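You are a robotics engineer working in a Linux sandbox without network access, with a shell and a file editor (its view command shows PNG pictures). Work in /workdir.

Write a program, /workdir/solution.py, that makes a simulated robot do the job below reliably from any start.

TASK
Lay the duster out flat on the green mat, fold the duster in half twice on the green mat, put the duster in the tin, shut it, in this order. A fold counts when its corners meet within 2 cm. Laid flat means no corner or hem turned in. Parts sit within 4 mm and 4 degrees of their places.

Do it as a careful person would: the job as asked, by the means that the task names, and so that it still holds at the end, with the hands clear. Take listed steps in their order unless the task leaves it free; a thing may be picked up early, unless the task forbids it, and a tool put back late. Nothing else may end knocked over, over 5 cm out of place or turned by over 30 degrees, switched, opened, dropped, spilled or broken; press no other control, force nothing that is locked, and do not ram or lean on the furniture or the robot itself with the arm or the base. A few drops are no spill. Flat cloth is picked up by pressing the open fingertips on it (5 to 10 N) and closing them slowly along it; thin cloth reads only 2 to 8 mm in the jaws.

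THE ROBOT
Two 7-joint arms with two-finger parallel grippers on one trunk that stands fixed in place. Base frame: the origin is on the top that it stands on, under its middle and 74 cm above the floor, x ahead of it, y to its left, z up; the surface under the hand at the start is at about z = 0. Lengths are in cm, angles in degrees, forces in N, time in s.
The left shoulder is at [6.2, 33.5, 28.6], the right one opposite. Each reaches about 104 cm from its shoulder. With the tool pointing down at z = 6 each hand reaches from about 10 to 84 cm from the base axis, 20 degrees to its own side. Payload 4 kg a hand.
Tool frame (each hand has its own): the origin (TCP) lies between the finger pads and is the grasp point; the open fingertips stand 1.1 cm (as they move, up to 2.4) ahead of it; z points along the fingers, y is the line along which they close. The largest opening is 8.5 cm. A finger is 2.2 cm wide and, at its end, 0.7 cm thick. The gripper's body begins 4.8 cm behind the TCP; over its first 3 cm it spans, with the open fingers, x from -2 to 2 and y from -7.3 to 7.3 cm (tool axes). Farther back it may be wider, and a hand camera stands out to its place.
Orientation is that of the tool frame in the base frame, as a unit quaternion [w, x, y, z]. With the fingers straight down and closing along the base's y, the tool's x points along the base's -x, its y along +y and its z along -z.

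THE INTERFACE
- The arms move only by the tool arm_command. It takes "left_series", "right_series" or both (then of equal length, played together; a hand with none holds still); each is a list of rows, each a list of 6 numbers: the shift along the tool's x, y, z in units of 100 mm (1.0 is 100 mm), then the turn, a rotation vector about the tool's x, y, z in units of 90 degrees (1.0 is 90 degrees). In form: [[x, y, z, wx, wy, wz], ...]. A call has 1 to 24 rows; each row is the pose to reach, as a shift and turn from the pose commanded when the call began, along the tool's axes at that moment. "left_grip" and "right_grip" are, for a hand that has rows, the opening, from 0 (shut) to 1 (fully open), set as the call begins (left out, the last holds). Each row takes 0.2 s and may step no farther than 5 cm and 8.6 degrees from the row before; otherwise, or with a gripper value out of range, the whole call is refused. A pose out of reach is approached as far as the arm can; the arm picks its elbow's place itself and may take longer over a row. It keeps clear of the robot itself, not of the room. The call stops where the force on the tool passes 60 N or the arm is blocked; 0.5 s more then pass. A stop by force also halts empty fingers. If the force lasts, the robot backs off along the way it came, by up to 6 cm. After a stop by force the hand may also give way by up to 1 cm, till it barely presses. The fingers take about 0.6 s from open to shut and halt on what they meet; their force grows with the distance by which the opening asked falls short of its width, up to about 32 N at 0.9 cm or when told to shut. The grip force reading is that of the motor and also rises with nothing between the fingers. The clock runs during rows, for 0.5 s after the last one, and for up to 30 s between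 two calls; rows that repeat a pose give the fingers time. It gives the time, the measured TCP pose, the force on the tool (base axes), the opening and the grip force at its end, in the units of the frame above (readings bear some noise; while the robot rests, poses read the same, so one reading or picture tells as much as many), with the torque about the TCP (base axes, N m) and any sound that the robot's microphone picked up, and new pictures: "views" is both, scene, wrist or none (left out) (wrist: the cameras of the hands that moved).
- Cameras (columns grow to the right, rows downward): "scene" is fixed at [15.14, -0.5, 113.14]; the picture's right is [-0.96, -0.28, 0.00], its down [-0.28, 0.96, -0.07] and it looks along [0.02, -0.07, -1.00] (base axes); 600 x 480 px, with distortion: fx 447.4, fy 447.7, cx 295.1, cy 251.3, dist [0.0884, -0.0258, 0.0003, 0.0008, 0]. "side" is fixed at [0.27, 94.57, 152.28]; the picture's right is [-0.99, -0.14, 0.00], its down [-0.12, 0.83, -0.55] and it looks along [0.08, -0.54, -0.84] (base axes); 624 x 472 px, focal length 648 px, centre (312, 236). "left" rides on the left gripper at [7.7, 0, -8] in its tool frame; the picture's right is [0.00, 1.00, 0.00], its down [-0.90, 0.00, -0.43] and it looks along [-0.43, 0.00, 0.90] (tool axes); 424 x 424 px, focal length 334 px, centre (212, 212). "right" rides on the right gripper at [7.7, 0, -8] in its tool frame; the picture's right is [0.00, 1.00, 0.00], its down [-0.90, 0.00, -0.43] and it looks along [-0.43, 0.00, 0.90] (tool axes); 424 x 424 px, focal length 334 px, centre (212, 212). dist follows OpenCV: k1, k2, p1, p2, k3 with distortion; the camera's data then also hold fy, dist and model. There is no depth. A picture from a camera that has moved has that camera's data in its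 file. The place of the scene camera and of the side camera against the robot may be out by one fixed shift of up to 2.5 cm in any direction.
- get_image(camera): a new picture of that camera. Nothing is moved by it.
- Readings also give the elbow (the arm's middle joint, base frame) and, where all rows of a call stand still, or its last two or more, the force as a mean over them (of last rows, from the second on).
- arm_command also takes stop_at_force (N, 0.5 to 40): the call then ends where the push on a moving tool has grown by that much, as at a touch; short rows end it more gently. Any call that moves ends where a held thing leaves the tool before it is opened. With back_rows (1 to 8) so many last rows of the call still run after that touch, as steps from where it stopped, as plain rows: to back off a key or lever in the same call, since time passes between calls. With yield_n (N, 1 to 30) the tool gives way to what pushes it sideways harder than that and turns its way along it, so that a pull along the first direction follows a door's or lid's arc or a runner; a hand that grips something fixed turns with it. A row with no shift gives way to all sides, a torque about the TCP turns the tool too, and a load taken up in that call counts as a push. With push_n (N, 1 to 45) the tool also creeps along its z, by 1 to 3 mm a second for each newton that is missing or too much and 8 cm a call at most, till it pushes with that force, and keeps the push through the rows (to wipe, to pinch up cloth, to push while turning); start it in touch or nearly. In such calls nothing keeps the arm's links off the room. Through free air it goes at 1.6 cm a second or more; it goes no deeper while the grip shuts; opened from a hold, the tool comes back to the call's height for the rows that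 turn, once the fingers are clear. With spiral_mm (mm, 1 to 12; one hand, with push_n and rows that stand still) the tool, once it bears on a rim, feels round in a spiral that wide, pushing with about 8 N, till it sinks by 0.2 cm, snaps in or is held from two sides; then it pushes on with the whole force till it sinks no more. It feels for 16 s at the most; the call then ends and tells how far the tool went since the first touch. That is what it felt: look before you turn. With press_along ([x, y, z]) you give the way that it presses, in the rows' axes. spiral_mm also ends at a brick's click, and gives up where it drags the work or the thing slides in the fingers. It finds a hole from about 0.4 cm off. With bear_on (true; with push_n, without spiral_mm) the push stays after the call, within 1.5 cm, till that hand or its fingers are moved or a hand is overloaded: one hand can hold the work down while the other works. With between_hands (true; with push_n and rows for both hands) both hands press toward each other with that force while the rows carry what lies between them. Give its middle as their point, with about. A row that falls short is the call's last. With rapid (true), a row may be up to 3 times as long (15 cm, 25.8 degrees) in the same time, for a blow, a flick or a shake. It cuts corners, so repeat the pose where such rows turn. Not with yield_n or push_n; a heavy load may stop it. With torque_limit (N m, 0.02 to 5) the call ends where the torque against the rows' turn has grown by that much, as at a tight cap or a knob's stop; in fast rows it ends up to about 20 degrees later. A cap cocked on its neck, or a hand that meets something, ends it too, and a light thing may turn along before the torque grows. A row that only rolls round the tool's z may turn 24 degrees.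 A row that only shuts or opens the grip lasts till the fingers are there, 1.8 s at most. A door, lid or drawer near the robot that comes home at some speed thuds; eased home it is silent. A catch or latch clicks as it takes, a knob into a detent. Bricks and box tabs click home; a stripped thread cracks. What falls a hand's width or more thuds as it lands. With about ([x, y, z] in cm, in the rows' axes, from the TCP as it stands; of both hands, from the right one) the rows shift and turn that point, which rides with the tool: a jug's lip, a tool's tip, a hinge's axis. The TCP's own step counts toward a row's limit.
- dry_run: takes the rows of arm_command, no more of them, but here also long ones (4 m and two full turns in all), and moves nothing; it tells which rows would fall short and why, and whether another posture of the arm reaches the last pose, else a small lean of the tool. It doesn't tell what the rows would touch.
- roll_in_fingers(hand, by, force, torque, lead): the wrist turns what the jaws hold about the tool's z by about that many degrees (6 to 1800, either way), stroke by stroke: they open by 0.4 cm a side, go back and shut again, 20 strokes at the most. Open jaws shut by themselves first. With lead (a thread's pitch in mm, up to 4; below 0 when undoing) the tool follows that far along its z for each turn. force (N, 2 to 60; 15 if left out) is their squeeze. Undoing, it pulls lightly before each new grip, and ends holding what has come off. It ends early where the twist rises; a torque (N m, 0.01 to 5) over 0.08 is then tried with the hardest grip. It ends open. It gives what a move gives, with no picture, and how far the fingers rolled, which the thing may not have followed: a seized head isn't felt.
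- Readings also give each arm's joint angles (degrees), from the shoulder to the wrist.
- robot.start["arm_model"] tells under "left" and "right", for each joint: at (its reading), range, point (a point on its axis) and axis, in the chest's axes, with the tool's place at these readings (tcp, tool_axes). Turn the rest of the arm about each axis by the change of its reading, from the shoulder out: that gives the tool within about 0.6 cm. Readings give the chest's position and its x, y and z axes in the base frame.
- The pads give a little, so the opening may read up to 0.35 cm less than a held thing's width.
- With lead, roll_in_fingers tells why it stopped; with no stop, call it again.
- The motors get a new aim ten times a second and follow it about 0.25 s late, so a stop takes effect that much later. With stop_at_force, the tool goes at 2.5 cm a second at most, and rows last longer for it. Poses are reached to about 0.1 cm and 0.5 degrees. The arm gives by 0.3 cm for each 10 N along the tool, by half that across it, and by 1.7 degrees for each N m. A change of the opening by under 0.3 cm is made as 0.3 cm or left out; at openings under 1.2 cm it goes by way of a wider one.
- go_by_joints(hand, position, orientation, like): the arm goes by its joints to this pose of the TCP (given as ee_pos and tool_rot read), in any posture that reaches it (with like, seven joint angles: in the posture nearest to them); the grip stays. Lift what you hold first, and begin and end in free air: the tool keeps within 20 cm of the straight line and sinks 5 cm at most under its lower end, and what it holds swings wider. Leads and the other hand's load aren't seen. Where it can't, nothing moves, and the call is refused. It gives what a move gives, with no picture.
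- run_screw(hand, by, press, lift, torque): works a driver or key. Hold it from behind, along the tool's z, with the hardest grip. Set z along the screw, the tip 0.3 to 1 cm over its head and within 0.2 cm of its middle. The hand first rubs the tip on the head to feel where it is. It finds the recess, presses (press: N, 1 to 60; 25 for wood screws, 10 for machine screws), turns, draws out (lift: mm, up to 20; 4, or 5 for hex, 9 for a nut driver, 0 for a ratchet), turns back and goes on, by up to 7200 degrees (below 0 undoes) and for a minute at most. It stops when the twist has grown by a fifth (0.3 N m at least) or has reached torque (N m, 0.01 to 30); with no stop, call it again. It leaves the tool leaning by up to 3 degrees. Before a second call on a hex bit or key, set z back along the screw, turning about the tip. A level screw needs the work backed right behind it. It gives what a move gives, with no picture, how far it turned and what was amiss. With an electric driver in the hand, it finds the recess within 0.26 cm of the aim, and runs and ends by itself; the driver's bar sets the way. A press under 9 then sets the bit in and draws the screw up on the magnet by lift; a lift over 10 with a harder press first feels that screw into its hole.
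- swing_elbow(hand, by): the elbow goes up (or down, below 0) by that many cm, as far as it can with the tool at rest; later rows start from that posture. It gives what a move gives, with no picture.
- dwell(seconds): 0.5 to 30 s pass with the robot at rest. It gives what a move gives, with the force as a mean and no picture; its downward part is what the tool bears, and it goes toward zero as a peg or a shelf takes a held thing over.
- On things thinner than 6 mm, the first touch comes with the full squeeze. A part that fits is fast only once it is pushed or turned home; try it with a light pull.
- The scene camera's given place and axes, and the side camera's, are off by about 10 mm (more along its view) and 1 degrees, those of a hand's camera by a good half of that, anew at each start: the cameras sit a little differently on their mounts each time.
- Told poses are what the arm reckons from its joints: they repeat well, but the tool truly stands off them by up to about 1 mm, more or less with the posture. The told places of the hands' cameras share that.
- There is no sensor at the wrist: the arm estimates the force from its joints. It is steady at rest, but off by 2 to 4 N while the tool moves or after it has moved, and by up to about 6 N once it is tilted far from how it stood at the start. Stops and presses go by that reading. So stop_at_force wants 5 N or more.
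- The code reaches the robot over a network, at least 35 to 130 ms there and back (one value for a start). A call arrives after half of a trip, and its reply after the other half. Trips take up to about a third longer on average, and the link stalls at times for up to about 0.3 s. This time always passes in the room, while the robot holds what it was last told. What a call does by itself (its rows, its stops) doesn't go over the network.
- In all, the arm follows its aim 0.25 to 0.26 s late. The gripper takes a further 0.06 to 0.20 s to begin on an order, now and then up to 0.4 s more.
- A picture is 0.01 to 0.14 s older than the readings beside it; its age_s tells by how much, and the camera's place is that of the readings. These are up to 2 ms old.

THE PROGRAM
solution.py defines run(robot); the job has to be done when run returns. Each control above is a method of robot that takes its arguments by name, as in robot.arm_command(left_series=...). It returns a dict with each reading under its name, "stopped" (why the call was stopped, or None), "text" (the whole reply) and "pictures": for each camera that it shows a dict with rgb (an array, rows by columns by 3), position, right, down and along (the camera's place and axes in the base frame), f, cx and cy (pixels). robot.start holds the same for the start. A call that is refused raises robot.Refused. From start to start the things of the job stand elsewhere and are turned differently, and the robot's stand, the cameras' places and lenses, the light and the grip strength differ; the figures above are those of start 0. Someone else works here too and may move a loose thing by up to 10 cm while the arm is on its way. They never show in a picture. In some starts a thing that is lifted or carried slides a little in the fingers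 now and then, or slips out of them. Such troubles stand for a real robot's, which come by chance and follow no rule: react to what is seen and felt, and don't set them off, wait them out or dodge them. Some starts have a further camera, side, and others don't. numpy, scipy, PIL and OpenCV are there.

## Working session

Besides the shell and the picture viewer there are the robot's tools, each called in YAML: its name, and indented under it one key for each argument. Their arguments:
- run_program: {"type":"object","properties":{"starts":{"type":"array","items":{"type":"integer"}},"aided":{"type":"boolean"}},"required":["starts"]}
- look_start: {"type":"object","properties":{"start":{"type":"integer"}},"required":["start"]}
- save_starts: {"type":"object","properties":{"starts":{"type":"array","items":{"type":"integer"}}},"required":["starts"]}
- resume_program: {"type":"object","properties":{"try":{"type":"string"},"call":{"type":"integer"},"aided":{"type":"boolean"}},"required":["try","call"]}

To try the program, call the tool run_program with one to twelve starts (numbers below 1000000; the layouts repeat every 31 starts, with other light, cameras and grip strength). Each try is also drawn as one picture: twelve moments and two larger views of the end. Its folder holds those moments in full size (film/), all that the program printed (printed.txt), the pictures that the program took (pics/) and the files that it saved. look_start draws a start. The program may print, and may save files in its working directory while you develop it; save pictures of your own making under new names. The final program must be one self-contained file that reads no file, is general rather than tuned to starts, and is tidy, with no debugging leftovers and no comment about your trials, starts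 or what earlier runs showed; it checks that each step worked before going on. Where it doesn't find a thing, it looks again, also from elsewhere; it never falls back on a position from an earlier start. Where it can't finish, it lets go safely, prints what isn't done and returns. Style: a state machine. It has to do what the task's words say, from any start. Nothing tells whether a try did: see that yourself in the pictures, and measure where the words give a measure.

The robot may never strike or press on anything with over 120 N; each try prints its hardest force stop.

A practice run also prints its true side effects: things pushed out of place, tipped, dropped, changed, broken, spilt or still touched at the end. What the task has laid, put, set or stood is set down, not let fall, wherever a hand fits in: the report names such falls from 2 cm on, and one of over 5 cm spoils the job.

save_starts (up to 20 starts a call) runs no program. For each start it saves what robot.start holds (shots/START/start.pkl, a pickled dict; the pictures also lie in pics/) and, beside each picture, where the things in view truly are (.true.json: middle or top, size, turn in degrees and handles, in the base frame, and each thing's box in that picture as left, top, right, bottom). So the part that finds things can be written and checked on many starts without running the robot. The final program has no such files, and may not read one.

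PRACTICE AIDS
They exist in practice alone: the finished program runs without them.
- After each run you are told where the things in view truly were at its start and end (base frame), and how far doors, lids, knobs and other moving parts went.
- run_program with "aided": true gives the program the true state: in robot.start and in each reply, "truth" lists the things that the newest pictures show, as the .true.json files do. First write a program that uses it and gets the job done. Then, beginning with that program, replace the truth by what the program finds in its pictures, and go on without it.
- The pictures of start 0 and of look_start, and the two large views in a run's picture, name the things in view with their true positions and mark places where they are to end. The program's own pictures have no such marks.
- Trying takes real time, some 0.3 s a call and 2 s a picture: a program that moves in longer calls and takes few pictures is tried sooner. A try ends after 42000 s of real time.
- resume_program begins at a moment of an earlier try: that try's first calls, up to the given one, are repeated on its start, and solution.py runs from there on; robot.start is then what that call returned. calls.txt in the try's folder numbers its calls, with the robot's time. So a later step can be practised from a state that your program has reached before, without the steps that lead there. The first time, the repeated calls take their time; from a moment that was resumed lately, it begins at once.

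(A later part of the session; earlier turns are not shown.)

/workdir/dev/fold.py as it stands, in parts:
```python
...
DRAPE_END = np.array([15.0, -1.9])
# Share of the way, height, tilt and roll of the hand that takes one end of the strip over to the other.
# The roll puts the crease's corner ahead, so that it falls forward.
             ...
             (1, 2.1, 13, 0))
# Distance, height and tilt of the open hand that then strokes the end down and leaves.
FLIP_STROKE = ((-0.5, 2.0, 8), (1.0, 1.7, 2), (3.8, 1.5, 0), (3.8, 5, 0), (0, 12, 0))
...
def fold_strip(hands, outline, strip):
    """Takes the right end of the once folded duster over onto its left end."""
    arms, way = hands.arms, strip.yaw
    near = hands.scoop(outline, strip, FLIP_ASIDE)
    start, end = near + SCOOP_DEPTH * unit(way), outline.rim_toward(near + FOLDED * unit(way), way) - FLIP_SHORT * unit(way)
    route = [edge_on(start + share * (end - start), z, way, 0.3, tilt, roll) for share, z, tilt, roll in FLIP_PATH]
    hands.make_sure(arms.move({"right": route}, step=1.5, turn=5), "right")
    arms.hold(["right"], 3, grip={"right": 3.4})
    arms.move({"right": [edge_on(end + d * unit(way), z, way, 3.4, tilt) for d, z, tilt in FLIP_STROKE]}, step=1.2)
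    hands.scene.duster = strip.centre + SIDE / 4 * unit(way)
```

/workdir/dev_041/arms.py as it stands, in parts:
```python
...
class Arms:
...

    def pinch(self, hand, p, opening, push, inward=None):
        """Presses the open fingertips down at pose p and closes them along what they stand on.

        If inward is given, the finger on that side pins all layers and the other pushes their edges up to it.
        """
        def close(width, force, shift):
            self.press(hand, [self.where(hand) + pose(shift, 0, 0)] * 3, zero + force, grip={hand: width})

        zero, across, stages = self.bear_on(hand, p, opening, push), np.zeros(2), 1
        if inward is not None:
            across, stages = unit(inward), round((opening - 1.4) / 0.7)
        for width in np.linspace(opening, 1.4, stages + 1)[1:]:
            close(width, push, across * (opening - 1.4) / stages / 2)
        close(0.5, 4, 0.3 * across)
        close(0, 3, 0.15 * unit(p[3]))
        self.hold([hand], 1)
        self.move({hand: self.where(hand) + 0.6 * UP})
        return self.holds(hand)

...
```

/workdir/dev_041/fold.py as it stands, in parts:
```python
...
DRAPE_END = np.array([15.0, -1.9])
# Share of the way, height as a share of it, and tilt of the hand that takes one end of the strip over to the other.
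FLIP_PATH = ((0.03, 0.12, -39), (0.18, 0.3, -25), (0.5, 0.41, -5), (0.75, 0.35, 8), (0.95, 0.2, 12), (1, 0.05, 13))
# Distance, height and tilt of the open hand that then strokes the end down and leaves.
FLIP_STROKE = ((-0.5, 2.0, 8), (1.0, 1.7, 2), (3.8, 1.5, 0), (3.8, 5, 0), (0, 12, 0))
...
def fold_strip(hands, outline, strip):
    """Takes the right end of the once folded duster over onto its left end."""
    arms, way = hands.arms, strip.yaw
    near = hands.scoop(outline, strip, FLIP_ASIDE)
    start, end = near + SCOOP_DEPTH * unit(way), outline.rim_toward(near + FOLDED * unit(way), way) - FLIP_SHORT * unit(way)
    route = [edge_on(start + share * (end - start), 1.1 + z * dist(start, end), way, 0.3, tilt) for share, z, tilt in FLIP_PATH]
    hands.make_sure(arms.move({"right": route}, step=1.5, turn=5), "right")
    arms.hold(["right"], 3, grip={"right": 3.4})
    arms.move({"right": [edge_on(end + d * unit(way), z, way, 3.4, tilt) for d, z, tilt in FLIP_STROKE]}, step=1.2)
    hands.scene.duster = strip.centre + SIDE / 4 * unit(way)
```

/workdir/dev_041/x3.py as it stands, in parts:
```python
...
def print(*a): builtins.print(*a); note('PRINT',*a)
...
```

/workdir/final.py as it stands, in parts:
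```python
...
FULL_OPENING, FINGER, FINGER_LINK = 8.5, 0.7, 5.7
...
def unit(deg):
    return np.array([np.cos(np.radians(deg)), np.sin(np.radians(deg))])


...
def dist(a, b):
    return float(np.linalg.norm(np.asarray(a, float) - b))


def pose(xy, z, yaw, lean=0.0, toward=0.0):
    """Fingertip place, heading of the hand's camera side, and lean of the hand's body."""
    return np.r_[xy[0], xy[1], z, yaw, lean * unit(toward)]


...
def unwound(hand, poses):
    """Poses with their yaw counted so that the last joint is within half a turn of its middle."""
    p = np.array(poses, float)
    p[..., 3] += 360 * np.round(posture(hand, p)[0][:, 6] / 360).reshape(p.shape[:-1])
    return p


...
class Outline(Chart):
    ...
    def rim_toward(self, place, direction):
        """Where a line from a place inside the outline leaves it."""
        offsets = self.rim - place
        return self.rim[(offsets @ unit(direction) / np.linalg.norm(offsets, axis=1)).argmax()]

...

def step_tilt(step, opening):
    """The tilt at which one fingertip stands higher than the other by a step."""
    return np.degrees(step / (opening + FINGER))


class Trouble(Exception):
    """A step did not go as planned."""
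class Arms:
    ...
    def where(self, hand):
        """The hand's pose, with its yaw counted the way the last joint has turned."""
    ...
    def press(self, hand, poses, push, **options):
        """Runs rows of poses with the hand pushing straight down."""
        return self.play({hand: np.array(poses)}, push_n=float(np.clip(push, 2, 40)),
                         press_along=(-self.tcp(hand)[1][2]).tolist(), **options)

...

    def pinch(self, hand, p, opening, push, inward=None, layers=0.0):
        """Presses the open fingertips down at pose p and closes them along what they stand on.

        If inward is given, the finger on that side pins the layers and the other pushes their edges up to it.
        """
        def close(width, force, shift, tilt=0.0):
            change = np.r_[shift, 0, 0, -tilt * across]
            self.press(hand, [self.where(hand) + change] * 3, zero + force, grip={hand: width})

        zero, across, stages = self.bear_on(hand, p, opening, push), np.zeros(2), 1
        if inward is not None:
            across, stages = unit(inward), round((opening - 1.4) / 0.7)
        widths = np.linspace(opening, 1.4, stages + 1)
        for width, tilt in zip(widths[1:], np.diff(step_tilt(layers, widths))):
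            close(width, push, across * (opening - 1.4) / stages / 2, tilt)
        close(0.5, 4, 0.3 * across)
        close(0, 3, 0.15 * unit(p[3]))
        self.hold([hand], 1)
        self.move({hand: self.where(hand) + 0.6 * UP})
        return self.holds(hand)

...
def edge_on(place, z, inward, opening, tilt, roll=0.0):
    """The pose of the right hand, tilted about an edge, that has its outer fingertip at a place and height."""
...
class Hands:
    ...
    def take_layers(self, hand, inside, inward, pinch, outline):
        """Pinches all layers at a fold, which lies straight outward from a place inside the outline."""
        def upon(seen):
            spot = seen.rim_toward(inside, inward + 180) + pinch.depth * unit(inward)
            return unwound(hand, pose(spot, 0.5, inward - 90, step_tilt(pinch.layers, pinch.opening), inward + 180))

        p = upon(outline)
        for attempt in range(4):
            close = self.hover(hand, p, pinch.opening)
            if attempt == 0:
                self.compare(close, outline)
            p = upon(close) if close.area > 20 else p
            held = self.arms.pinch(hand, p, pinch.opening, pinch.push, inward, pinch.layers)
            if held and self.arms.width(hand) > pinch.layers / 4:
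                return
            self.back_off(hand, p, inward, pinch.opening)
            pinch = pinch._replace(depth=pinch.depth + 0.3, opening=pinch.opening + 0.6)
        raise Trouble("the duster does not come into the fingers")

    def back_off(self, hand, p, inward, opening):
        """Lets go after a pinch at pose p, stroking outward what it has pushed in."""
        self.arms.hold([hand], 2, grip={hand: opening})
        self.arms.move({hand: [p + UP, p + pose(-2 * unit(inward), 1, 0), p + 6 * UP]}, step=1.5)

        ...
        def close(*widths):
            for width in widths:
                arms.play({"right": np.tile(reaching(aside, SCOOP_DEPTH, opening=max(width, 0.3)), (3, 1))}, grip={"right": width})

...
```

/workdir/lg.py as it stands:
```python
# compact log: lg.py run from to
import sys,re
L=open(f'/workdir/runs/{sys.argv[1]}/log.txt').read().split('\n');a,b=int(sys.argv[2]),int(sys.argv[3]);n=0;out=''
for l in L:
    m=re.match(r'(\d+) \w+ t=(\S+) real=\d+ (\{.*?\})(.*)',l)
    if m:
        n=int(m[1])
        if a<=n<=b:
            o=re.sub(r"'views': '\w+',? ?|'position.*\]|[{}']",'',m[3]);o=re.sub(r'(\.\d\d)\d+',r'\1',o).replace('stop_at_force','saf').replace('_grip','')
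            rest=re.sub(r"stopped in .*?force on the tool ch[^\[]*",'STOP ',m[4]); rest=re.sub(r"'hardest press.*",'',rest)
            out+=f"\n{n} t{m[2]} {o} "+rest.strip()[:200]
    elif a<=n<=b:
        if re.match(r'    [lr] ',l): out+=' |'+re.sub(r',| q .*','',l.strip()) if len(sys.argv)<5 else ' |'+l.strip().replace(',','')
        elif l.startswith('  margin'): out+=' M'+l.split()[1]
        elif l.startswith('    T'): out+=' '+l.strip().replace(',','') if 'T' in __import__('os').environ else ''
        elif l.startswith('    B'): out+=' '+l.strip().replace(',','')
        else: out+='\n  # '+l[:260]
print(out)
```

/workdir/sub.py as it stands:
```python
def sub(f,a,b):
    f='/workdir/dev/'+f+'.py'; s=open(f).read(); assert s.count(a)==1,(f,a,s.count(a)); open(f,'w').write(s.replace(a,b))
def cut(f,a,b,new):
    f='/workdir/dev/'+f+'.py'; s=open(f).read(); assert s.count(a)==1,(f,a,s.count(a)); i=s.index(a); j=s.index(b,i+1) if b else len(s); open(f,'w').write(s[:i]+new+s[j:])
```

```bash
cd /workdir && cp -r dev dev_043 && cat sub.py && python3 - <<'E'
from sub import *
sub('arms','''def step_tilt(step, opening):
    """The tilt at which one fingertip stands higher than the other by a step."""
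    return np.degrees(step / (opening + FINGER))


''','')
sub('arms','inward=None, layers=0.0):','inward=None):')
sub('arms','''        def close(width, force, shift, tilt=0.0):
            change = np.r_[shift, 0, 0, -tilt * across]
            self.press(hand, [self.where(hand) + change] * 3, zero + force, grip={hand: width})
''','''        def close(width, force, shift):
            self.press(hand, [self.where(hand) + pose(shift, 0, 0)] * 3, zero + force, grip={hand: width})
''')
sub('arms','''        widths = np.linspace(opening, 1.4, stages + 1)
        for width, tilt in zip(widths[1:], np.diff(step_tilt(layers, widths))):
            close(width, push, across * (opening - 1.4) / stages / 2, tilt)
''','''        for width in np.linspace(opening, 1.4, stages + 1)[1:]:
            close(width, push, across * (opening - 1.4) / stages / 2)
''')
sub('hands','''            spot = seen.rim_toward(inside, inward + 180) + pinch.depth * unit(inward)
            return unwound(hand, pose(spot, 0.5, inward - 90, step_tilt(pinch.layers, pinch.opening), inward + 180))
''','''            spot = seen.rim_toward(inside, inward + 180) + pinch.depth * unit(inward)
            tilt = np.degrees(pinch.layers / (pinch.opening + FINGER))
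            return unwound(hand, pose(spot, 0.5, inward - 90, tilt, inward + 180))
''')
sub('hands','''            held = self.arms.pinch(hand, p, pinch.opening, pinch.push, inward, pinch.layers)
            if held and self.arms.width(hand) > pinch.layers / 4:
                return
            self.back_off(hand, p, inward, pinch.opening)
            pinch = pinch._replace(depth=pinch.depth + 0.3, opening=pinch.opening + 0.6)
''','''            if self.arms.pinch(hand, p, pinch.opening, pinch.push, inward) and self.arms.width(hand) > 0.7 * pinch.layers - 0.13:
                return
            self.back_off(hand, p, inward, pinch.opening)
            pinch = pinch._replace(depth=pinch.depth + 0.1, opening=pinch.opening + 0.2)
''')
cut('fold','# Share of the way, height, tilt and roll','# Distance, height and tilt of the open','''# Share of the way, height as a share of it, and tilt of the hand that takes one end of the strip over to the other.
FLIP_PATH = ((0.03, 0.12, -39), (0.18, 0.3, -25), (0.5, 0.41, -5), (0.75, 0.35, 8), (0.95, 0.2, 12), (1, 0.05, 13))
''')
sub('fold','route = [edge_on(start + share * (end - start), z, way, 0.3, tilt, roll) for share, z, tilt, roll in FLIP_PATH]','route = [edge_on(start + share * (end - start), 1.1 + z * dist(start, end), way, 0.3, tilt) for share, z, tilt in FLIP_PATH]')
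E
sh mk.sh st7; sed -n 1,20p dev/fold.py; ls; cat st.py; cat tr.py
```

```text
def sub(f,a,b):
    f='/workdir/dev/'+f+'.py'; s=open(f).read(); assert s.count(a)==1,(f,a,s.count(a)); open(f,'w').write(s.replace(a,b))
def cut(f,a,b,new):
    f='/workdir/dev/'+f+'.py'; s=open(f).read(); assert s.count(a)==1,(f,a,s.count(a)); i=s.index(a); j=s.index(b,i+1) if b else len(s); open(f,'w').write(s[:i]+new+s[j:])


# ---------------------------------------------------------------- folding

# Distance before the end, height and lean of the hands while they lay the hanging halves down.
DRAPE_PATH = ((19.7, 15, 15), (18.4, 12.9, 15), (14.4, 11.7, 15), (10, 9.4, 17), (5, 5.3, 21), (0, 1.0, 25))
# Where the hands end that, against the mat's middle.
DRAPE_END = np.array([15.0, -1.9])
# Share of the way, height as a share of it, and tilt of the hand that takes one end of the strip over to the other.
FLIP_PATH = ((0.03, 0.12, -39), (0.18, 0.3, -25), (0.5, 0.41, -5), (0.75, 0.35, 8), (0.95, 0.2, 12), (1, 0.05, 13))
# Distance, height and tilt of the open hand that then strokes the end down and leaves.
FLIP_STROKE = ((-0.5, 2.0, 8), (1.0, 1.7, 2), (3.8, 1.5, 0), (3.8, 5, 0), (0, 12, 0))
# How far from the crease that hand holds the end, and how far short of the other end it lets go.
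FLIP_ASIDE, FLIP_SHORT = 9.0, 5.1


def fold_sheet(hands, outline, tips):
    """Lifts the duster along its middle line, turns it by a quarter and lays the hanging halves down together."""
    mat = hands.scene.mat
    corners = np.array([tip.place for tip in tips])
__pycache__
c.py
cal1.pkl
cal31.pkl
cal35.pkl
cal4.pkl
cal8.pkl
common.py
dev
dev_016
dev_025
dev_028
dev_029
dev_030
dev_031
dev_037
dev_038
dev_039
dev_040
dev_041
dev_043
drift.py
e.py
e1.py
e2.py
e3.py
f19.txt
f3.txt
ff.sh
final.py
fl.py
k1.py
k2.py
k3.py
k4.py
k5.py
ld.py
lg.py
m.png
m0.png
m1.png
m2.png
mk.sh
mon.py
o.py
off.py
pics
pk.py
runs
shots
show.py
show2.py
sl.py
solution.py
st.py
start0
sub.py
sw.py
t1.py
t10.py
t11.py
t12.py
t13.py
t14.py
t15.py
t16.py
t17.py
t18.py
t19.py
t2.py
t20.py
t21.py
t3.py
t4.py
t5.py
t6.py
t7.py
t8.py
t9.py
tr.py
v.py
w.py
z.py
# st.py SIZE COLS run[:from-to] ...: top-down picture at each find_duster, labelled with what followed
from off import *
import pickle,os
size,cols=int(sys.argv[1]),int(sys.argv[2]); cx,cy,reach=map(float,os.environ.get('A','20,14,27').split(',')); ims=[]
for run in sys.argv[3:]:
    lo,hi=0,9999
    if ':' in run: run,r=run.split(':'); lo,hi=map(int,r.split('-'))
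    st=pickle.load(open(sorted(glob.glob(f'runs/{run}/state*.pk'))[-1],'rb')); items=[]; n=0; pics=[]; last=None
    for l in open(f'runs/{run}/log.txt'):
        m=re.match(r'(\d+) \w+ t=',l)
        if m:
            n=int(m[1])
            if "'wrist'" in l: pics.append(n)
        if l.startswith('STATE'): pics=[]
        if l.startswith('== find_duster'): last=[pics[-1],[],re.search(r'Outline\((a\S+)',l)[1]]; items.append(last)
        if last and re.match(r'>> (drag|lay|tug|\w+)|STATE (fold|check|stow|put)|PRINT',l) and l.split()[1] not in('take','trail','stretch','release','let_go','move_tin'): last[1].append(l.split()[1][:8] if l[0]!='P' else '!')
    for n,acts,area in items:
        if not lo<=n<=hi: continue
        d=ld(run,n); r=R0(); r.start=d; a=Arms(r); c=[k for k in d['pictures'] if k in HANDS][0]; p=d['pictures'][c]
        s=Sight(p,st['gains'][c],st['fixes'][c],((),()),a.width(c)); s.rgb=p['rgb']; t={t['name']:t for t in d.get('truth',[])}.get('duster')
        o=Outline([s],(cx,cy) if not t or t['centre'][1]>-8 else t['centre'][:2],reach); o.rim=o.rim[:0]
        ims.append(draw(s,o,t and np.array(t['own_corners']),f"{run[9:]}.{n} {t and t['lies_open']} {area} {' '.join(acts)}",size))
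    if os.environ.get('R'):
        while len(ims)%cols: ims.append(0*ims[0])
show(ims,cols)
# tr.py STATE run... : corner track from a state on
import sys,re
for run in sys.argv[2:]:
    print(run); on=False; last=None; hand=''
    for l in open(f'runs/{run}/log.txt'):
        if l.startswith('STATE'): 
            if on: print('  ',l.strip())
            on=l.split()[1] in sys.argv[1].split(',')
        m=re.match(r'(\d+) \w+ t=',l)
        if m: n=m[1]; hand=''
        if re.match(r'    [lr] \[',l): hand+=' '+l.strip()[0]+re.search(r'\[.*?\]',l)[0].replace(',','')+' w'+l.split(' w ')[1].split()[0]
        if on and l.startswith('    T'):
            t=l.strip()[2:].replace(',','').split(' open')[0]
            if t!=last: print('  ',n,t,hand)
            last=t
        if on and l.startswith(('== pinch','PRINT','>> V','>> S')): print('  ',l.strip()[:3],l.strip()[-22:])
```

```bash
cd /workdir && cat > t22.py <<'E'
# t22.py RUN...: sequence of spread steps with truth after each
import sys,re,glob
import numpy as np
for R in sys.argv[1:]:
  for run in sorted(glob.glob(f'runs/{R}_start*')):
    out=[];T=None;on=False
    for l in open(run+'/log.txt'):
        if l.startswith('    T'):
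            m=re.match(r'    T (\[\[.*?\]\]) top (\S+) open (\S+)',l); T=(np.array(eval(m[1])),float(m[2]),m[3])
        if l.startswith('STATE'):
            s=l.split()[1]; on=s=='spread'
            if s=='fold_once': out.append('FOLD'); break
        if on and l.startswith('== find_duster') and T:
            c=T[0]; d=min(np.linalg.norm(c[0,:2]-c[2,:2]),np.linalg.norm(c[1,:2]-c[3,:2]))
            out.append(f"[{T[2]} d{d:.0f} z{T[1]:.1f}]")
        if on and re.match(r'>> (drag|lay|smooth|place)',l): out.append(l.split()[1][:2].upper())
        if on and l.startswith('PRINT'): out.append('!')
    print(run[5:8]+run[14:],' '.join(out[1:]))
E
python3 t22.py 039 040 042 043 | cut -c1-330
```

```text
0390 DR [0.57 d21 z5.0] LA [0.98 d38 z1.7] PL [0.98 d38 z2.1] FOLD
03910 DR [0.61 d20 z3.8] LA [0.98 d39 z1.6] PL [0.98 d38 z1.6] FOLD
03912 DR [0.71 d23 z4.1] LA [0.99 d38 z1.5] PL [0.98 d38 z1.5] FOLD
03913 DR [0.73 d24 z2.9] LA [0.68 d22 z5.8] LA [0.74 d30 z3.6] LA [0.96 d37 z2.0] PL [0.97 d37 z1.6] PL [0.95 d37 z1.8] SM [0.98 d38 z1.5] FOLD
03914 DR [0.73 d24 z3.6] LA [0.98 d39 z1.6] PL [0.98 d38 z1.6] FOLD
03918 DR [0.75 d25 z3.6] LA [0.98 d39 z1.7] PL [0.98 d39 z1.7] FOLD
03926 DR [0.65 d25 z3.4] LA [0.99 d37 z1.8] PL [0.96 d37 z2.4] SM [0.97 d37 z1.9] SM [0.99 d38 z1.6] SM [0.99 d38 z1.6] FOLD
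0393 DR [0.77 d21 z3.1] LA [0.97 d38 z1.7] PL [0.97 d38 z1.8] FOLD
0396 DR [0.6 d20 z5.3] LA [0.99 d38 z1.5] PL [0.99 d38 z1.5] SM [0.99 d38 z1.5] FOLD
0397 DR [0.67 d21 z3.7] LA [0.98 d38 z1.5] PL [0.98 d38 z1.5] FOLD
0398 DR [0.69 d25 z3.1] LA [0.98 d38 z1.6] PL [0.98 d38 z1.6] FOLD
0399 DR [0.7 d21 z3.7] LA [0.98 d38 z1.6] PL [0.98 d37 z1.9] FOLD
040125 DR [0.61 d17 z3.7] LA [0.73 d28 z3.1] LA [0.48 d5 z3.1] LA [0.9 d35 z1.8] SM [0.93 d37 z1.9] PL [0.98 d38 z2.0] FOLD
040126 DR [0.52 d23 z5.2] LA [0.98 d38 z1.5] PL [0.98 d37 z1.6] FOLD
040128 DR [0.72 d23 z2.8] LA [0.99 d38 z1.6] PL [0.98 d38 z1.6] FOLD
040129 DR [0.72 d30 z3.5] LA [0.98 d37 z1.6] PL [0.98 d38 z1.6] FOLD
040135 DR [0.53 d17 z4.0] LA [0.96 d38 z1.7] PL [0.98 d39 z1.6] FOLD
040139 DR [0.47 d14 z4.5] LA ! [0.49 d14 z4.4] LA [0.85 d31 z2.5] SM [0.87 d32 z2.2] SM [0.86 d33 z1.8] SM [0.92 d32 z2.2] SM [0.92 d33 z2.0] SM [0.89 d33 z2.3] SM [0.81 d30 z2.6] LA [0.97 d33 z1.6] SM [0.97 d34 z1.5] SM [0.96 d34 z1.6] LA ! [0.95 d33 z1.6] SM [0.97 d34 z1.5] SM [0.97 d34 z1.6] SM [0.97 d34 z1.5] SM [0.97 d34 z1
040140 DR [0.56 d22 z4.6] LA [0.77 d27 z3.4] LA [0.98 d38 z1.7] PL [0.98 d38 z1.6] FOLD
040141 DR [0.61 d19 z3.2] LA [0.98 d39 z1.6] PL [0.98 d39 z1.7] FOLD
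040143 DR [0.69 d24 z3.8] LA [0.89 d34 z2.8] SM [0.94 d38 z1.7] PL [0.95 d38 z1.7] FOLD
040144 DR [0.72 d21 z3.5] LA [0.98 d39 z1.6] PL [0.98 d39 z1.7] FOLD
040145 DR [0.75 d24 z2.7] LA [0.94 d34 z2.0] SM [0.93 d34 z2.0] SM [0.94 d36 z2.5] SM [0.95 d36 z2.5] PL [0.91 d34 z2.1] SM [0.84 d31 z3.2] SM [0.92 d36 z3.0] PL [0.97 d35 z1.6] SM [0.97 d34 z1.6] SM [0.98 d36 z1.9] LA [0.97 d37 z2.4] PL [0.98 d37 z2.8] FOLD
040146 DR [0.69 d23 z3.3] LA [0.98 d38 z1.7] PL [0.98 d38 z1.8] FOLD
042125 DR [0.57 d13 z3.6] LA [0.71 d25 z3.3] LA [0.54 d12 z3.2] LA [0.82 d35 z2.5] SM [0.91 d37 z3.1] SM [0.94 d37 z2.5] PL [0.98 d38 z1.4] PL [0.97 d37 z1.5] FOLD
042126 DR [0.51 d22 z5.0] LA [0.98 d38 z1.4] PL [0.98 d38 z1.4] FOLD
042128 DR [0.72 d24 z3.9] LA [0.98 d39 z1.7] PL [0.97 d38 z1.7] FOLD
042129 DR [0.76 d30 z3.3] LA [0.98 d39 z1.7] PL [0.97 d39 z1.7] FOLD
042135 DR [0.52 d16 z3.7] LA [0.97 d38 z1.8] PL [0.98 d38 z1.6] FOLD
042139 DR [0.41 d12 z3.9] LA [0.57 d15 z4.4] LA [0.97 d35 z3.1] SM [0.96 d37 z1.6] PL [0.98 d38 z1.4] PL [0.91 d35 z2.6] SM [0.87 d34 z3.0] SM [0.92 d35 z2.7] PL [0.97 d37 z1.8] FOLD
042140 DR [0.7 d23 z3.9] LA [0.98 d39 z1.6] PL [0.98 d38 z1.6] FOLD
042141 DR [0.64 d19 z3.1] LA [0.98 d38 z1.6] PL [0.99 d38 z1.5] FOLD
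042143 DR [0.68 d25 z3.7] LA [0.97 d38 z1.7] PL [0.97 d38 z1.7] FOLD
042144 DR [0.61 d23 z4.4] LA [0.98 d39 z1.6] PL [0.99 d39 z1.6] FOLD
042145 DR [0.75 d24 z2.7] LA [0.98 d38 z1.6] PL [0.98 d38 z1.6] FOLD
042146 DR [0.69 d24 z4.5] LA [0.98 d38 z1.7] PL [0.98 d38 z1.8] FOLD
043125 DR [0.61 d14 z4.0] LA [0.83 d32 z2.1] SM [0.75 d29 z2.6] LA [0.8 d32 z3.0] LA [0.83 d31 z2.4] SM [0.8 d27 z2.6] SM [0.83 d33 z2.4] SM [0.86 d31 z2.7] SM [0.84 d28 z2.4] SM [0.85 d33 z2.3] LA [0.96 d36 z1.9] SM [0.9 d34 z3.2] SM [0.95 d37 z2.6] PL [0.9 d35 z2.2] SM [0.96 d37 z1.7] PL !
043126 DR [0.48 d22 z4.8] LA [0.97 d37 z1.6] PL [0.97 d36 z1.7] FOLD
043128 DR ! [0.76 d22 z2.9] LA [0.97 d38 z1.7] PL [0.91 d36 z3.0] SM [0.93 d33 z2.7] PL [0.98 d38 z2.0] FOLD
043129 DR [0.78 d27 z3.0] LA [0.98 d39 z1.6] PL [0.98 d38 z1.7] FOLD
043135 DR [0.54 d17 z4.1] LA [0.92 d29 z2.0] SM [0.89 d30 z2.8] LA ! [0.89 d32 z2.1] SM [0.93 d37 z1.7] SM [0.89 d36 z3.3] SM [0.91 d36 z2.3] LA [0.98 d38 z1.5] PL [0.93 d37 z1.7] SM [0.98 d39 z1.5] FOLD
043139 DR [0.41 d11 z4.5] LA [0.97 d35 z2.2] SM [0.97 d37 z2.3] PL [0.98 d37 z2.3] PL [0.98 d38 z2.3] FOLD
043140 DR [0.74 d23 z3.1] LA [0.98 d39 z1.6] PL [0.99 d39 z1.6] PL [0.99 d39 z1.5] FOLD
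043141 DR [0.63 d20 z3.5] LA [0.98 d39 z1.7] PL [0.97 d38 z1.7] FOLD
043143 DR [0.72 d26 z3.2] LA [0.89 d37 z2.8] SM [0.78 d33 z4.1] LA [0.98 d38 z1.6] PL [0.92 d37 z2.5] PL [0.95 d37 z2.4] SM [0.9 d37 z1.7] SM [0.91 d37 z1.7] SM [0.94 d38 z1.7] FOLD
043144 DR [0.72 d23 z3.9] LA [0.96 d38 z1.7] PL [0.98 d38 z1.7] FOLD
043145 DR [0.76 d24 z2.6] LA [0.98 d39 z1.6] PL [0.98 d38 z1.6] FOLD
043146 DR [0.49 d19 z4.2] LA [0.47 d4 z3.1] LA [0.81 d31 z1.9] SM [0.83 d32 z2.0] SM [0.77 d30 z3.4] LA [0.91 d33 z2.6] SM [0.93 d35 z2.1] SM [0.86 d34 z3.4] SM [0.94 d34 z2.2] LA [0.95 d32 z2.6] SM [0.97 d33 z2.8] SM [0.89 d34 z2.8] SM !
```

```bash
cd /workdir && cat > t23.py <<'E'
# list the place steps: before/after truth, tug args
import sys,re,glob
import numpy as np
for R in sys.argv[1:]:
  for run in sorted(glob.glob(f'runs/{R}_start*')):
    T=None;pend=None;n=0;pl=False
    for l in open(run+'/log.txt'):
        m=re.match(r'(\d+) \w+ t=',l)
        if m: n=int(m[1])
        if l.startswith('    T'):
            m=re.match(r'    T (\[\[.*?\]\]) top (\S+) open (\S+)',l); T=(np.array(eval(m[1])),float(m[2]),m[3])
        if l.startswith('>> place'): pl=True
        if l.startswith('>> tug') and pl: pend=(n,T[2],l.strip()[10:]); pl=False
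        if l.startswith('== find_duster') and pend:
            print(run[5:8]+run[14:],pend[0],n,pend[1],'->',T[2],T[1],pend[2],T[0][:,:2].mean(0).round(1)); pend=None
E
python3 t23.py 040 042 043
```

```text
040125 176 185 0.93 -> 0.98 2.0 Tip([7.5, 26.1] 329 q0.52) [-9.7, -1.6] 5.22] [16.5 17.2]
040126 90 100 0.98 -> 0.98 1.6 Tip([5.4, 23.1] 328 q0.97) [-8.0, 1.0] 7.25] [16.5 16.1]
040128 94 108 0.99 -> 0.98 1.6 Tip([5.6, 22.9] 330 q0.92) [-7.9, 1.4] 4.57] [15.6 16.3]
040129 90 104 0.98 -> 0.98 1.6 Tip([5.9, 24.5] 327 q0.79) [-8.1, 0.0] 7.73] [15.9 16.4]
040135 91 101 0.96 -> 0.98 1.6 Tip([5.1, 25.9] 326 q0.91) [-6.7, -1.0] 6.89] [16.3 16.5]
040140 125 139 0.98 -> 0.98 1.6 Tip([6.4, 25.2] 323 q0.92) [-8.6, -0.7] 10.75] [16.1 16.2]
040141 92 102 0.98 -> 0.98 1.7 Tip([6.0, 24.1] 327 q0.95) [-7.7, 0.8] 5.95] [16.3 16. ]
040143 101 113 0.94 -> 0.95 1.7 Tip([16.1, 22.1] 325 q0.84) [-17.9, 2.6] 7.97] [16.6 17.1]
040144 100 112 0.98 -> 0.98 1.7 Tip([6.1, 23.9] 327 q0.99) [-8.0, 0.7] 7.08] [16.3 15.8]
040145 121 135 0.95 -> 0.91 2.1 Tip([8.3, 26.3] 326 q0.87) [-10.6, -1.8] 8.30] [15.2 17.2]
040145 164 178 0.92 -> 0.97 1.6 Tip([20.1, 32.7] 612 q1.01) [3.6, 1.1] -6.98] [16.  15.6]
040145 243 252 0.97 -> 0.98 2.8 Tip([5.5, 23.3] 331 q0.92) [-7.8, 1.1] 3.67] [16.  16.2]
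040146 90 100 0.98 -> 0.98 1.8 Tip([6.1, 23.8] 329 q1.00) [-8.0, 1.0] 4.49] [16.  16.3]
042125 192 203 0.94 -> 0.98 1.4 Tip([9.0, 27.4] 326 q0.82) [-10.9, -2.6] 7.32] [16.6 17.6]
042125 203 216 0.98 -> 0.97 1.5 Tip([9.9, -0.6] 428 q0.80) [-2.9, -1.1] -4.35] [15.5 16.7]
042126 101 111 0.98 -> 0.98 1.4 Tip([5.6, 23.0] 329 q1.00) [-8.1, 1.1] 6.78] [16.2 16. ]
042128 95 112 0.98 -> 0.97 1.7 Tip([5.8, 23.4] 329 q0.92) [-8.1, 0.9] 6.21] [13.9 15.4]
042129 90 100 0.98 -> 0.97 1.7 Tip([6.2, 24.8] 326 q0.87) [-8.3, -0.3] 8.11] [16.3 16.2]
042135 100 110 0.97 -> 0.98 1.6 Tip([7.1, 24.5] 328 q0.73) [-8.8, 0.3] 4.79] [16.  16.3]
042139 144 155 0.96 -> 0.98 1.4 Tip([19.7, 3.7] 421 q0.96) [-12.7, -5.5] 3.34] [23.5 14.8]
042139 155 165 0.98 -> 0.91 2.6 Tip([9.9, 28.7] 316 q0.94) [-10.6, -2.9] 14.13] [17.4 16.2]
042139 195 206 0.92 -> 0.97 1.8 Tip([15.1, 7.6] 426 q0.98) [-8.1, -9.3] -1.65] [17.6 14.6]
042140 92 102 0.98 -> 0.98 1.6 Tip([5.6, 23.4] 329 q0.84) [-7.9, 1.0] 5.18] [15.8 16.1]
042141 90 102 0.98 -> 0.99 1.5 Tip([6.4, 24.0] 327 q0.95) [-8.3, 0.8] 6.20] [16.2 16. ]
042143 89 101 0.97 -> 0.97 1.7 Tip([5.5, 24.3] 327 q0.96) [-7.8, 0.1] 7.98] [15.9 16. ]
042144 101 111 0.98 -> 0.99 1.6 Tip([5.6, 23.9] 327 q0.98) [-7.6, 0.8] 7.13] [16.6 15.5]
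042145 89 103 0.98 -> 0.98 1.6 Tip([6.4, 23.4] 327 q0.91) [-8.7, 1.0] 8.00] [15.6 16. ]
042146 92 102 0.98 -> 0.98 1.8 Tip([6.3, 23.8] 329 q1.00) [-8.2, 1.0] 4.10] [16.2 16.5]
043125 279 292 0.95 -> 0.9 2.2 Tip([10.1, 26.7] 339 q1.00) [-12.2, -2.1] -4.83] [17.4 19.4]
043126 91 101 0.97 -> 0.97 1.7 Tip([5.6, 23.2] 328 q0.98) [-8.2, 0.8] 7.91] [16.4 16.4]
043128 104 113 0.97 -> 0.91 3.0 Tip([6.7, 24.3] 328 q0.64) [-9.0, 0.1] 6.23] [16.8 15.8]
043128 128 139 0.93 -> 0.98 2.0 Tip([13.2, 6.2] 426 q0.98) [-6.1, -8.0] -1.08] [16.8 16.4]
043129 92 102 0.98 -> 0.98 1.7 Tip([5.8, 23.8] 328 q0.96) [-7.8, 0.9] 5.95] [16.6 16.2]
043135 228 237 0.98 -> 0.93 1.7 Tip([7.0, 24.1] 326 q0.99) [-8.7, 0.8] 6.82] [16.3 15.9]
043139 103 116 0.97 -> 0.98 2.3 Tip([5.7, 23.8] 335 q0.96) [-7.8, 0.7] -0.67] [16.8 17.7]
043139 116 129 0.98 -> 0.98 2.3 Tip([10.5, -0.0] 430 q0.86) [-3.4, -1.7] -5.21] [16.3 17.4]
043140 93 103 0.98 -> 0.99 1.6 Tip([6.1, 23.1] 331 q1.00) [-8.4, 1.3] 4.01] [18.2 15.6]
043140 103 112 0.99 -> 0.99 1.5 Tip([0.4, 24.3] 334 q1.00) [-2.7, 0.1] 0.99] [16.4 16.2]
043141 103 113 0.98 -> 0.97 1.7 Tip([6.1, 24.6] 327 q0.93) [-7.8, 0.2] 6.22] [16.2 15.9]
043143 138 151 0.98 -> 0.92 2.5 Tip([5.7, 24.4] 329 q0.93) [-8.0, 0.0] 6.00] [12.7 16.9]
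043143 151 165 0.92 -> 0.95 2.4 Tip([30.7, 9.2] 514 q0.96) [2.6, -1.6] 0.45] [14.8 15.9]
043144 102 112 0.96 -> 0.98 1.7 Tip([3.2, 25.9] 327 q0.97) [-5.2, -1.2] 6.20] [16.9 16.2]
043145 94 104 0.98 -> 0.98 1.6 Tip([6.1, 23.2] 328 q0.80) [-8.4, 1.2] 6.77] [16.6 15.6]
```

```bash
cd /workdir && python3 lg.py 043_start143 138 151 | cut -c1-260; python3 lg.py 043_start135 228 237 | cut -c1-260
```

```text
138 t317.9   |r [18.14 14.78 37.79] F [-1.1 0.7 -0.1] w 8.48 0.0 B tin [40.0 -21.4 2.5] -89.0 0 B tin lid [29.7 -44.0 1.8] 13.0 0
  # == find_duster [.] -> Outline(a0.968 open1.00 [Tip([38.8, 4.2] 149 q0.97) Tip([32.1, 30.7] -118 q0.47) Tip([5.7, 24.4] -33 q0.92) Tip([12.1, -2.7] 60 q0.87)])
  # == flaws [[Tip([32.1, 30.7] 239 q0.48) Tip([5.7, 24.4] 329 q0.93) Tip([12.1, -2.7] 419 q0.88) Tip([38.8, 4.2] 509 q0.98)]] -> [0.32 0.28]
  # >> place [. R([22.21, 14.1] 13.6 [27.8, 27.8] t0.0) [Tip([32.1, 30.7] 239 q0.48) Tip([5.7, 24.4] 329 q0.93) Tip([12.1, -2.7] 419 q0.88) Tip([38.8, 4.2] 509 q0.98)]]
  # == resting_place [R([22.21, 14.1] 13.6 [27.8, 27.8] t0.0) R([15.02, 16.94] 0.3 [36.7, 37.7] t0.2)] -> R([15.49, 15.95] 19.6 [27.8, 27.8] t0.0)
  # >> tug [. Tip([5.7, 24.4] 329 q0.93) [-8.0, 0.0] 6.00] M0.7
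139 t320.8 right: 0.07  |r [9.4 22.13 13.79] F [-0.8 0.5 0.3] w 0.67 0.0 M0.7
140 t321.7   |r [9.42 22.08 13.75] F [-1.3 0.7 -0.5] w 0.67 0.1 B tin [40.0 -21.4 2.5] -89.0 0 B tin lid [29.7 -44.0 1.8] 13.0 0
  # == hover [. right [9.1, 22.3, 0.5, -31.4, 6.8, -4.2] 0.60] -> Outline(a0.158 open0.52 [Tip([6.0, 24.4] -34 q1.00)])
  # == differs [] -> False M0.7
141 t324.1 right: 0.07  |r [9.35 22.06 3.74] F [-0.3 0.6 -0.2] w 0.67 0.1 M0.9
142 t325.6 saf: 5 STOP |r [9.33 22.12 2.86] F [-1.1 -0.7 0.7] w 0.64 0.1 M0.9
143 t326.6 push_n: 4.8  |r [9.33 22.12 2.85] F [-1.3 -2.4 5.5] M [0.1 -0.38 0.06] w 0.64 0.2 M1.8
144 t328.9 push_n: 4.8  |r [1.83 21.83 2.84] F [2.5 -2.6 3.8] M [0.29 -0.45 -0.18] w 0.59 0.0
145 t331.6   |r [1.71 21.9 12.52] F [-1.1 -0.3 0.7] w 0.53 0.0
  # STATE spread after call 145 t 331.6 M2.6
146 t334.5 right: 1.0  |r [13.24 15.33 37.9] F [-0.6 -0.2 -0.3] w 8.51 0.1
147 t335.4   |r [13.2 15.36 37.85] F [-0.9 -0.1 -0.7] w 8.51 0.0 B tin [40.0 -21.4 2.5] -89.0 0 B tin lid [29.7 -44.0 1.8] 13.0 0 M5.7
148 t339.3 right: 1.0  |r [13.33 11.98 37.82] F [-0.9 1.1 -0.3] w 8.51 0.1
149 t340.2   |r [13.33 12.0 37.82] F [-1.3 1.2 0.2] w 8.51 0.1 B tin [40.0 -21.4 2.5] -89.0 0 B tin lid [29.7 -44.0 1.8] 13.0 0 M4.1
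150 t343.8 right: 1.0  |r [18.5 17.11 37.86] F [-0.7 -0.8 0.8] w 8.51 0.0
151 t344.6   |r [18.51 17.09 37.86] F [-0.7 -0.9 0.8] w 8.51 0.0 B tin [40.0 -21.4 2.5] -89.0 0 B tin lid [29.7 -44.0 1.8] 13.0 0
  # == find_duster [.] -> Outline(a0.884 open0.86 [Tip([30.7, 9.2] 155 q0.95) Tip([19.8, 34.6] -103 q0.89) Tip([-4.4, 23.7] -20 q0.99)])
  # == flaws [[Tip([19.8, 34.6] 244 q0.90) Tip([-4.4, 23.7] 334 q1.00) Tip([4.2, -0.2] 424 q0.00) Tip([30.7, 9.2] 514 q0.96)]] -> [1.11 0.43]
  # >> place [. R([12.77, 17.46] 19.2 [27.8, 27.8] t0.0) [Tip([19.8, 34.6] 244 q0.90) Tip([-4.4, 23.7] 334 q1.00) Tip([4.2, -0.2] 424 q0.00) Tip([30.7, 9.2] 514 q0.96)]]
  # == resting_place [R([12.77, 17.46] 19.2 [27.8, 27.8] t0.0) R([15.02, 16.94] 0.3 [36.7, 37.7] t0.2)] -> R([15.49, 15.95] 19.7 [27.8, 27.8] t0.0)
  # >> tug [. Tip([30.7, 9.2] 514 q0.96) [2.6, -1.6] 0.45] M6.2

228 t442.0  ['stops so far: 1'] |r [18.44 14.8 37.86] F [-0.3 -0.6 -2.1] w 8.48 0.0 B tin [53.7 -9.0 2.5] 180.0 0 B tin lid [34.2 -45.3 1.8] 175.0 0
  # == find_duster [.] -> Outline(a0.956 open1.00 [Tip([13.0, -2.9] 58 q0.93) Tip([39.3, 2.6] 146 q0.91) Tip([33.8, 29.0] -125 q0.88) Tip([7.0, 24.1] -37 q0.98)])
  # == flaws [[Tip([33.8, 29.0] 236 q0.89) Tip([7.0, 24.1] 326 q0.99) Tip([13.0, -2.9] 416 q0.94) Tip([39.3, 2.6] 506 q0.92)]] -> [1.09 0.49]
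  # >> place [. R([23.26, 12.94] 11.2 [27.8, 27.8] t0.0) [Tip([33.8, 29.0] 236 q0.89) Tip([7.0, 24.1] 326 q0.99) Tip([13.0, -2.9] 416 q0.94) Tip([39.3, 2.6] 506 q0.92)]]
  # == resting_place [R([23.26, 12.94] 11.2 [27.8, 27.8] t0.0) R([15.32, 16.98] -0.2 [36.5, 37.6] t0.2)] -> R([15.83, 15.92] 18.1 [27.8, 27.8] t0.0)
  # >> tug [. Tip([7.0, 24.1] 326 q0.99) [-8.7, 0.8] 6.82] M1.3
229 t444.9 right: 0.07 ['stops so far: 1'] |r [10.59 21.62 13.67] F [0.9 0.6 0.7] w 0.59 0.1
230 t445.7  ['stops so far: 1'] |r [10.59 21.61 13.66] F [0.9 0.6 0.5] w 0.59 0.0 B tin [53.7 -9.0 2.5] 180.0 0 B tin lid [34.2 -45.3 1.8] 175.0 0
  # == hover [. right [10.3, 21.8, 0.5, -33.8, 6.7, -4.4] 0.60] -> Outline(a0.160 open0.53 [Tip([6.8, 24.1] -34 q0.99)])
  # == differs [] -> False
231 t447.3 right: 0.07 ['stops so far: 1'] |r [10.58 21.66 3.72] F [0.8 0.5 1.4] w 0.59 0.0
232 t448.7 saf: 5 STOP ['stops so far: 1'] |r [10.6 21.67 2.88] F [0.3 0.8 2.1] w 0.59 0.0
233 t449.7 push_n: 6.4 ['stops so far: 1'] |r [10.6 21.67 2.87] F [-0.1 -0.6 6.1] M [-0.15 0.08 0.06] w 0.59 0.1 M2.1
234 t452.0 push_n: 6.4 ['stops so far: 1'] |r [2.49 22.5 2.8] F [5.1 0.7 3.4] M [0.5 0.07 -0.01] w 0.68 0.6
235 t453.8  ['stops so far: 1'] |r [2.24 22.32 12.46] F [-0.4 0.9 -2.0] w 0.59 0.0
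  # STATE spread after call 235 t 453.8 M2.4
236 t456.6 right: 1.0 ['stops so far: 1'] |r [14.07 14.79 37.84] F [0.1 0.1 -2.1] w 8.52 0.0
237 t457.3  ['stops so far: 1'] |r [14.03 14.82 37.79] F [-0.1 0.0 -1.9] w 8.52 0.1 B tin [53.7 -9.0 2.5] 180.0 0 B tin lid [34.2 -45.3 1.8] 175.0 0
  # == find_duster [.] -> Outline(a0.913 open0.99 [Tip([8.7, -0.4] 65 q0.99) Tip([33.5, 6.5] 147 q1.00) Tip([25.3, 32.3] -119 q0.83) Tip([-1.1, 25.2] -30 q0.97)])
  # == flaws [[Tip([-1.1, 25.2] 332 q0.98) Tip([8.7, -0.4] 422 q1.00) Tip([33.5, 6.5] 512 q1.01) Tip([25.3, 32.3] 602 q0.84)]] -> [2.44 0.42]
  # >> smooth [. R([16.12, 15.81] 107.0 [27.8, 27.8] t0.0) [Tip([-1.1, 25.2] 332 q0.98) Tip([8.7, -0.4] 422 q1.00) Tip([33.5, 6.5] 512 q1.01) Tip([25.3, 32.3] 602 q0.84)] 0]
  # >> tug [. Tip([25.3, 32.3] 602 q0.84) [1.1, 2.1]] M3.5
```

```bash
cd /workdir && A=18,14,24 python3 st.py 330 4 043_start143:138-151 043_start128:104-113 043_start135:228-237 042_start139:155-165 043_start125:279-292 042_start128:95-112
```

```text
(no output)
```

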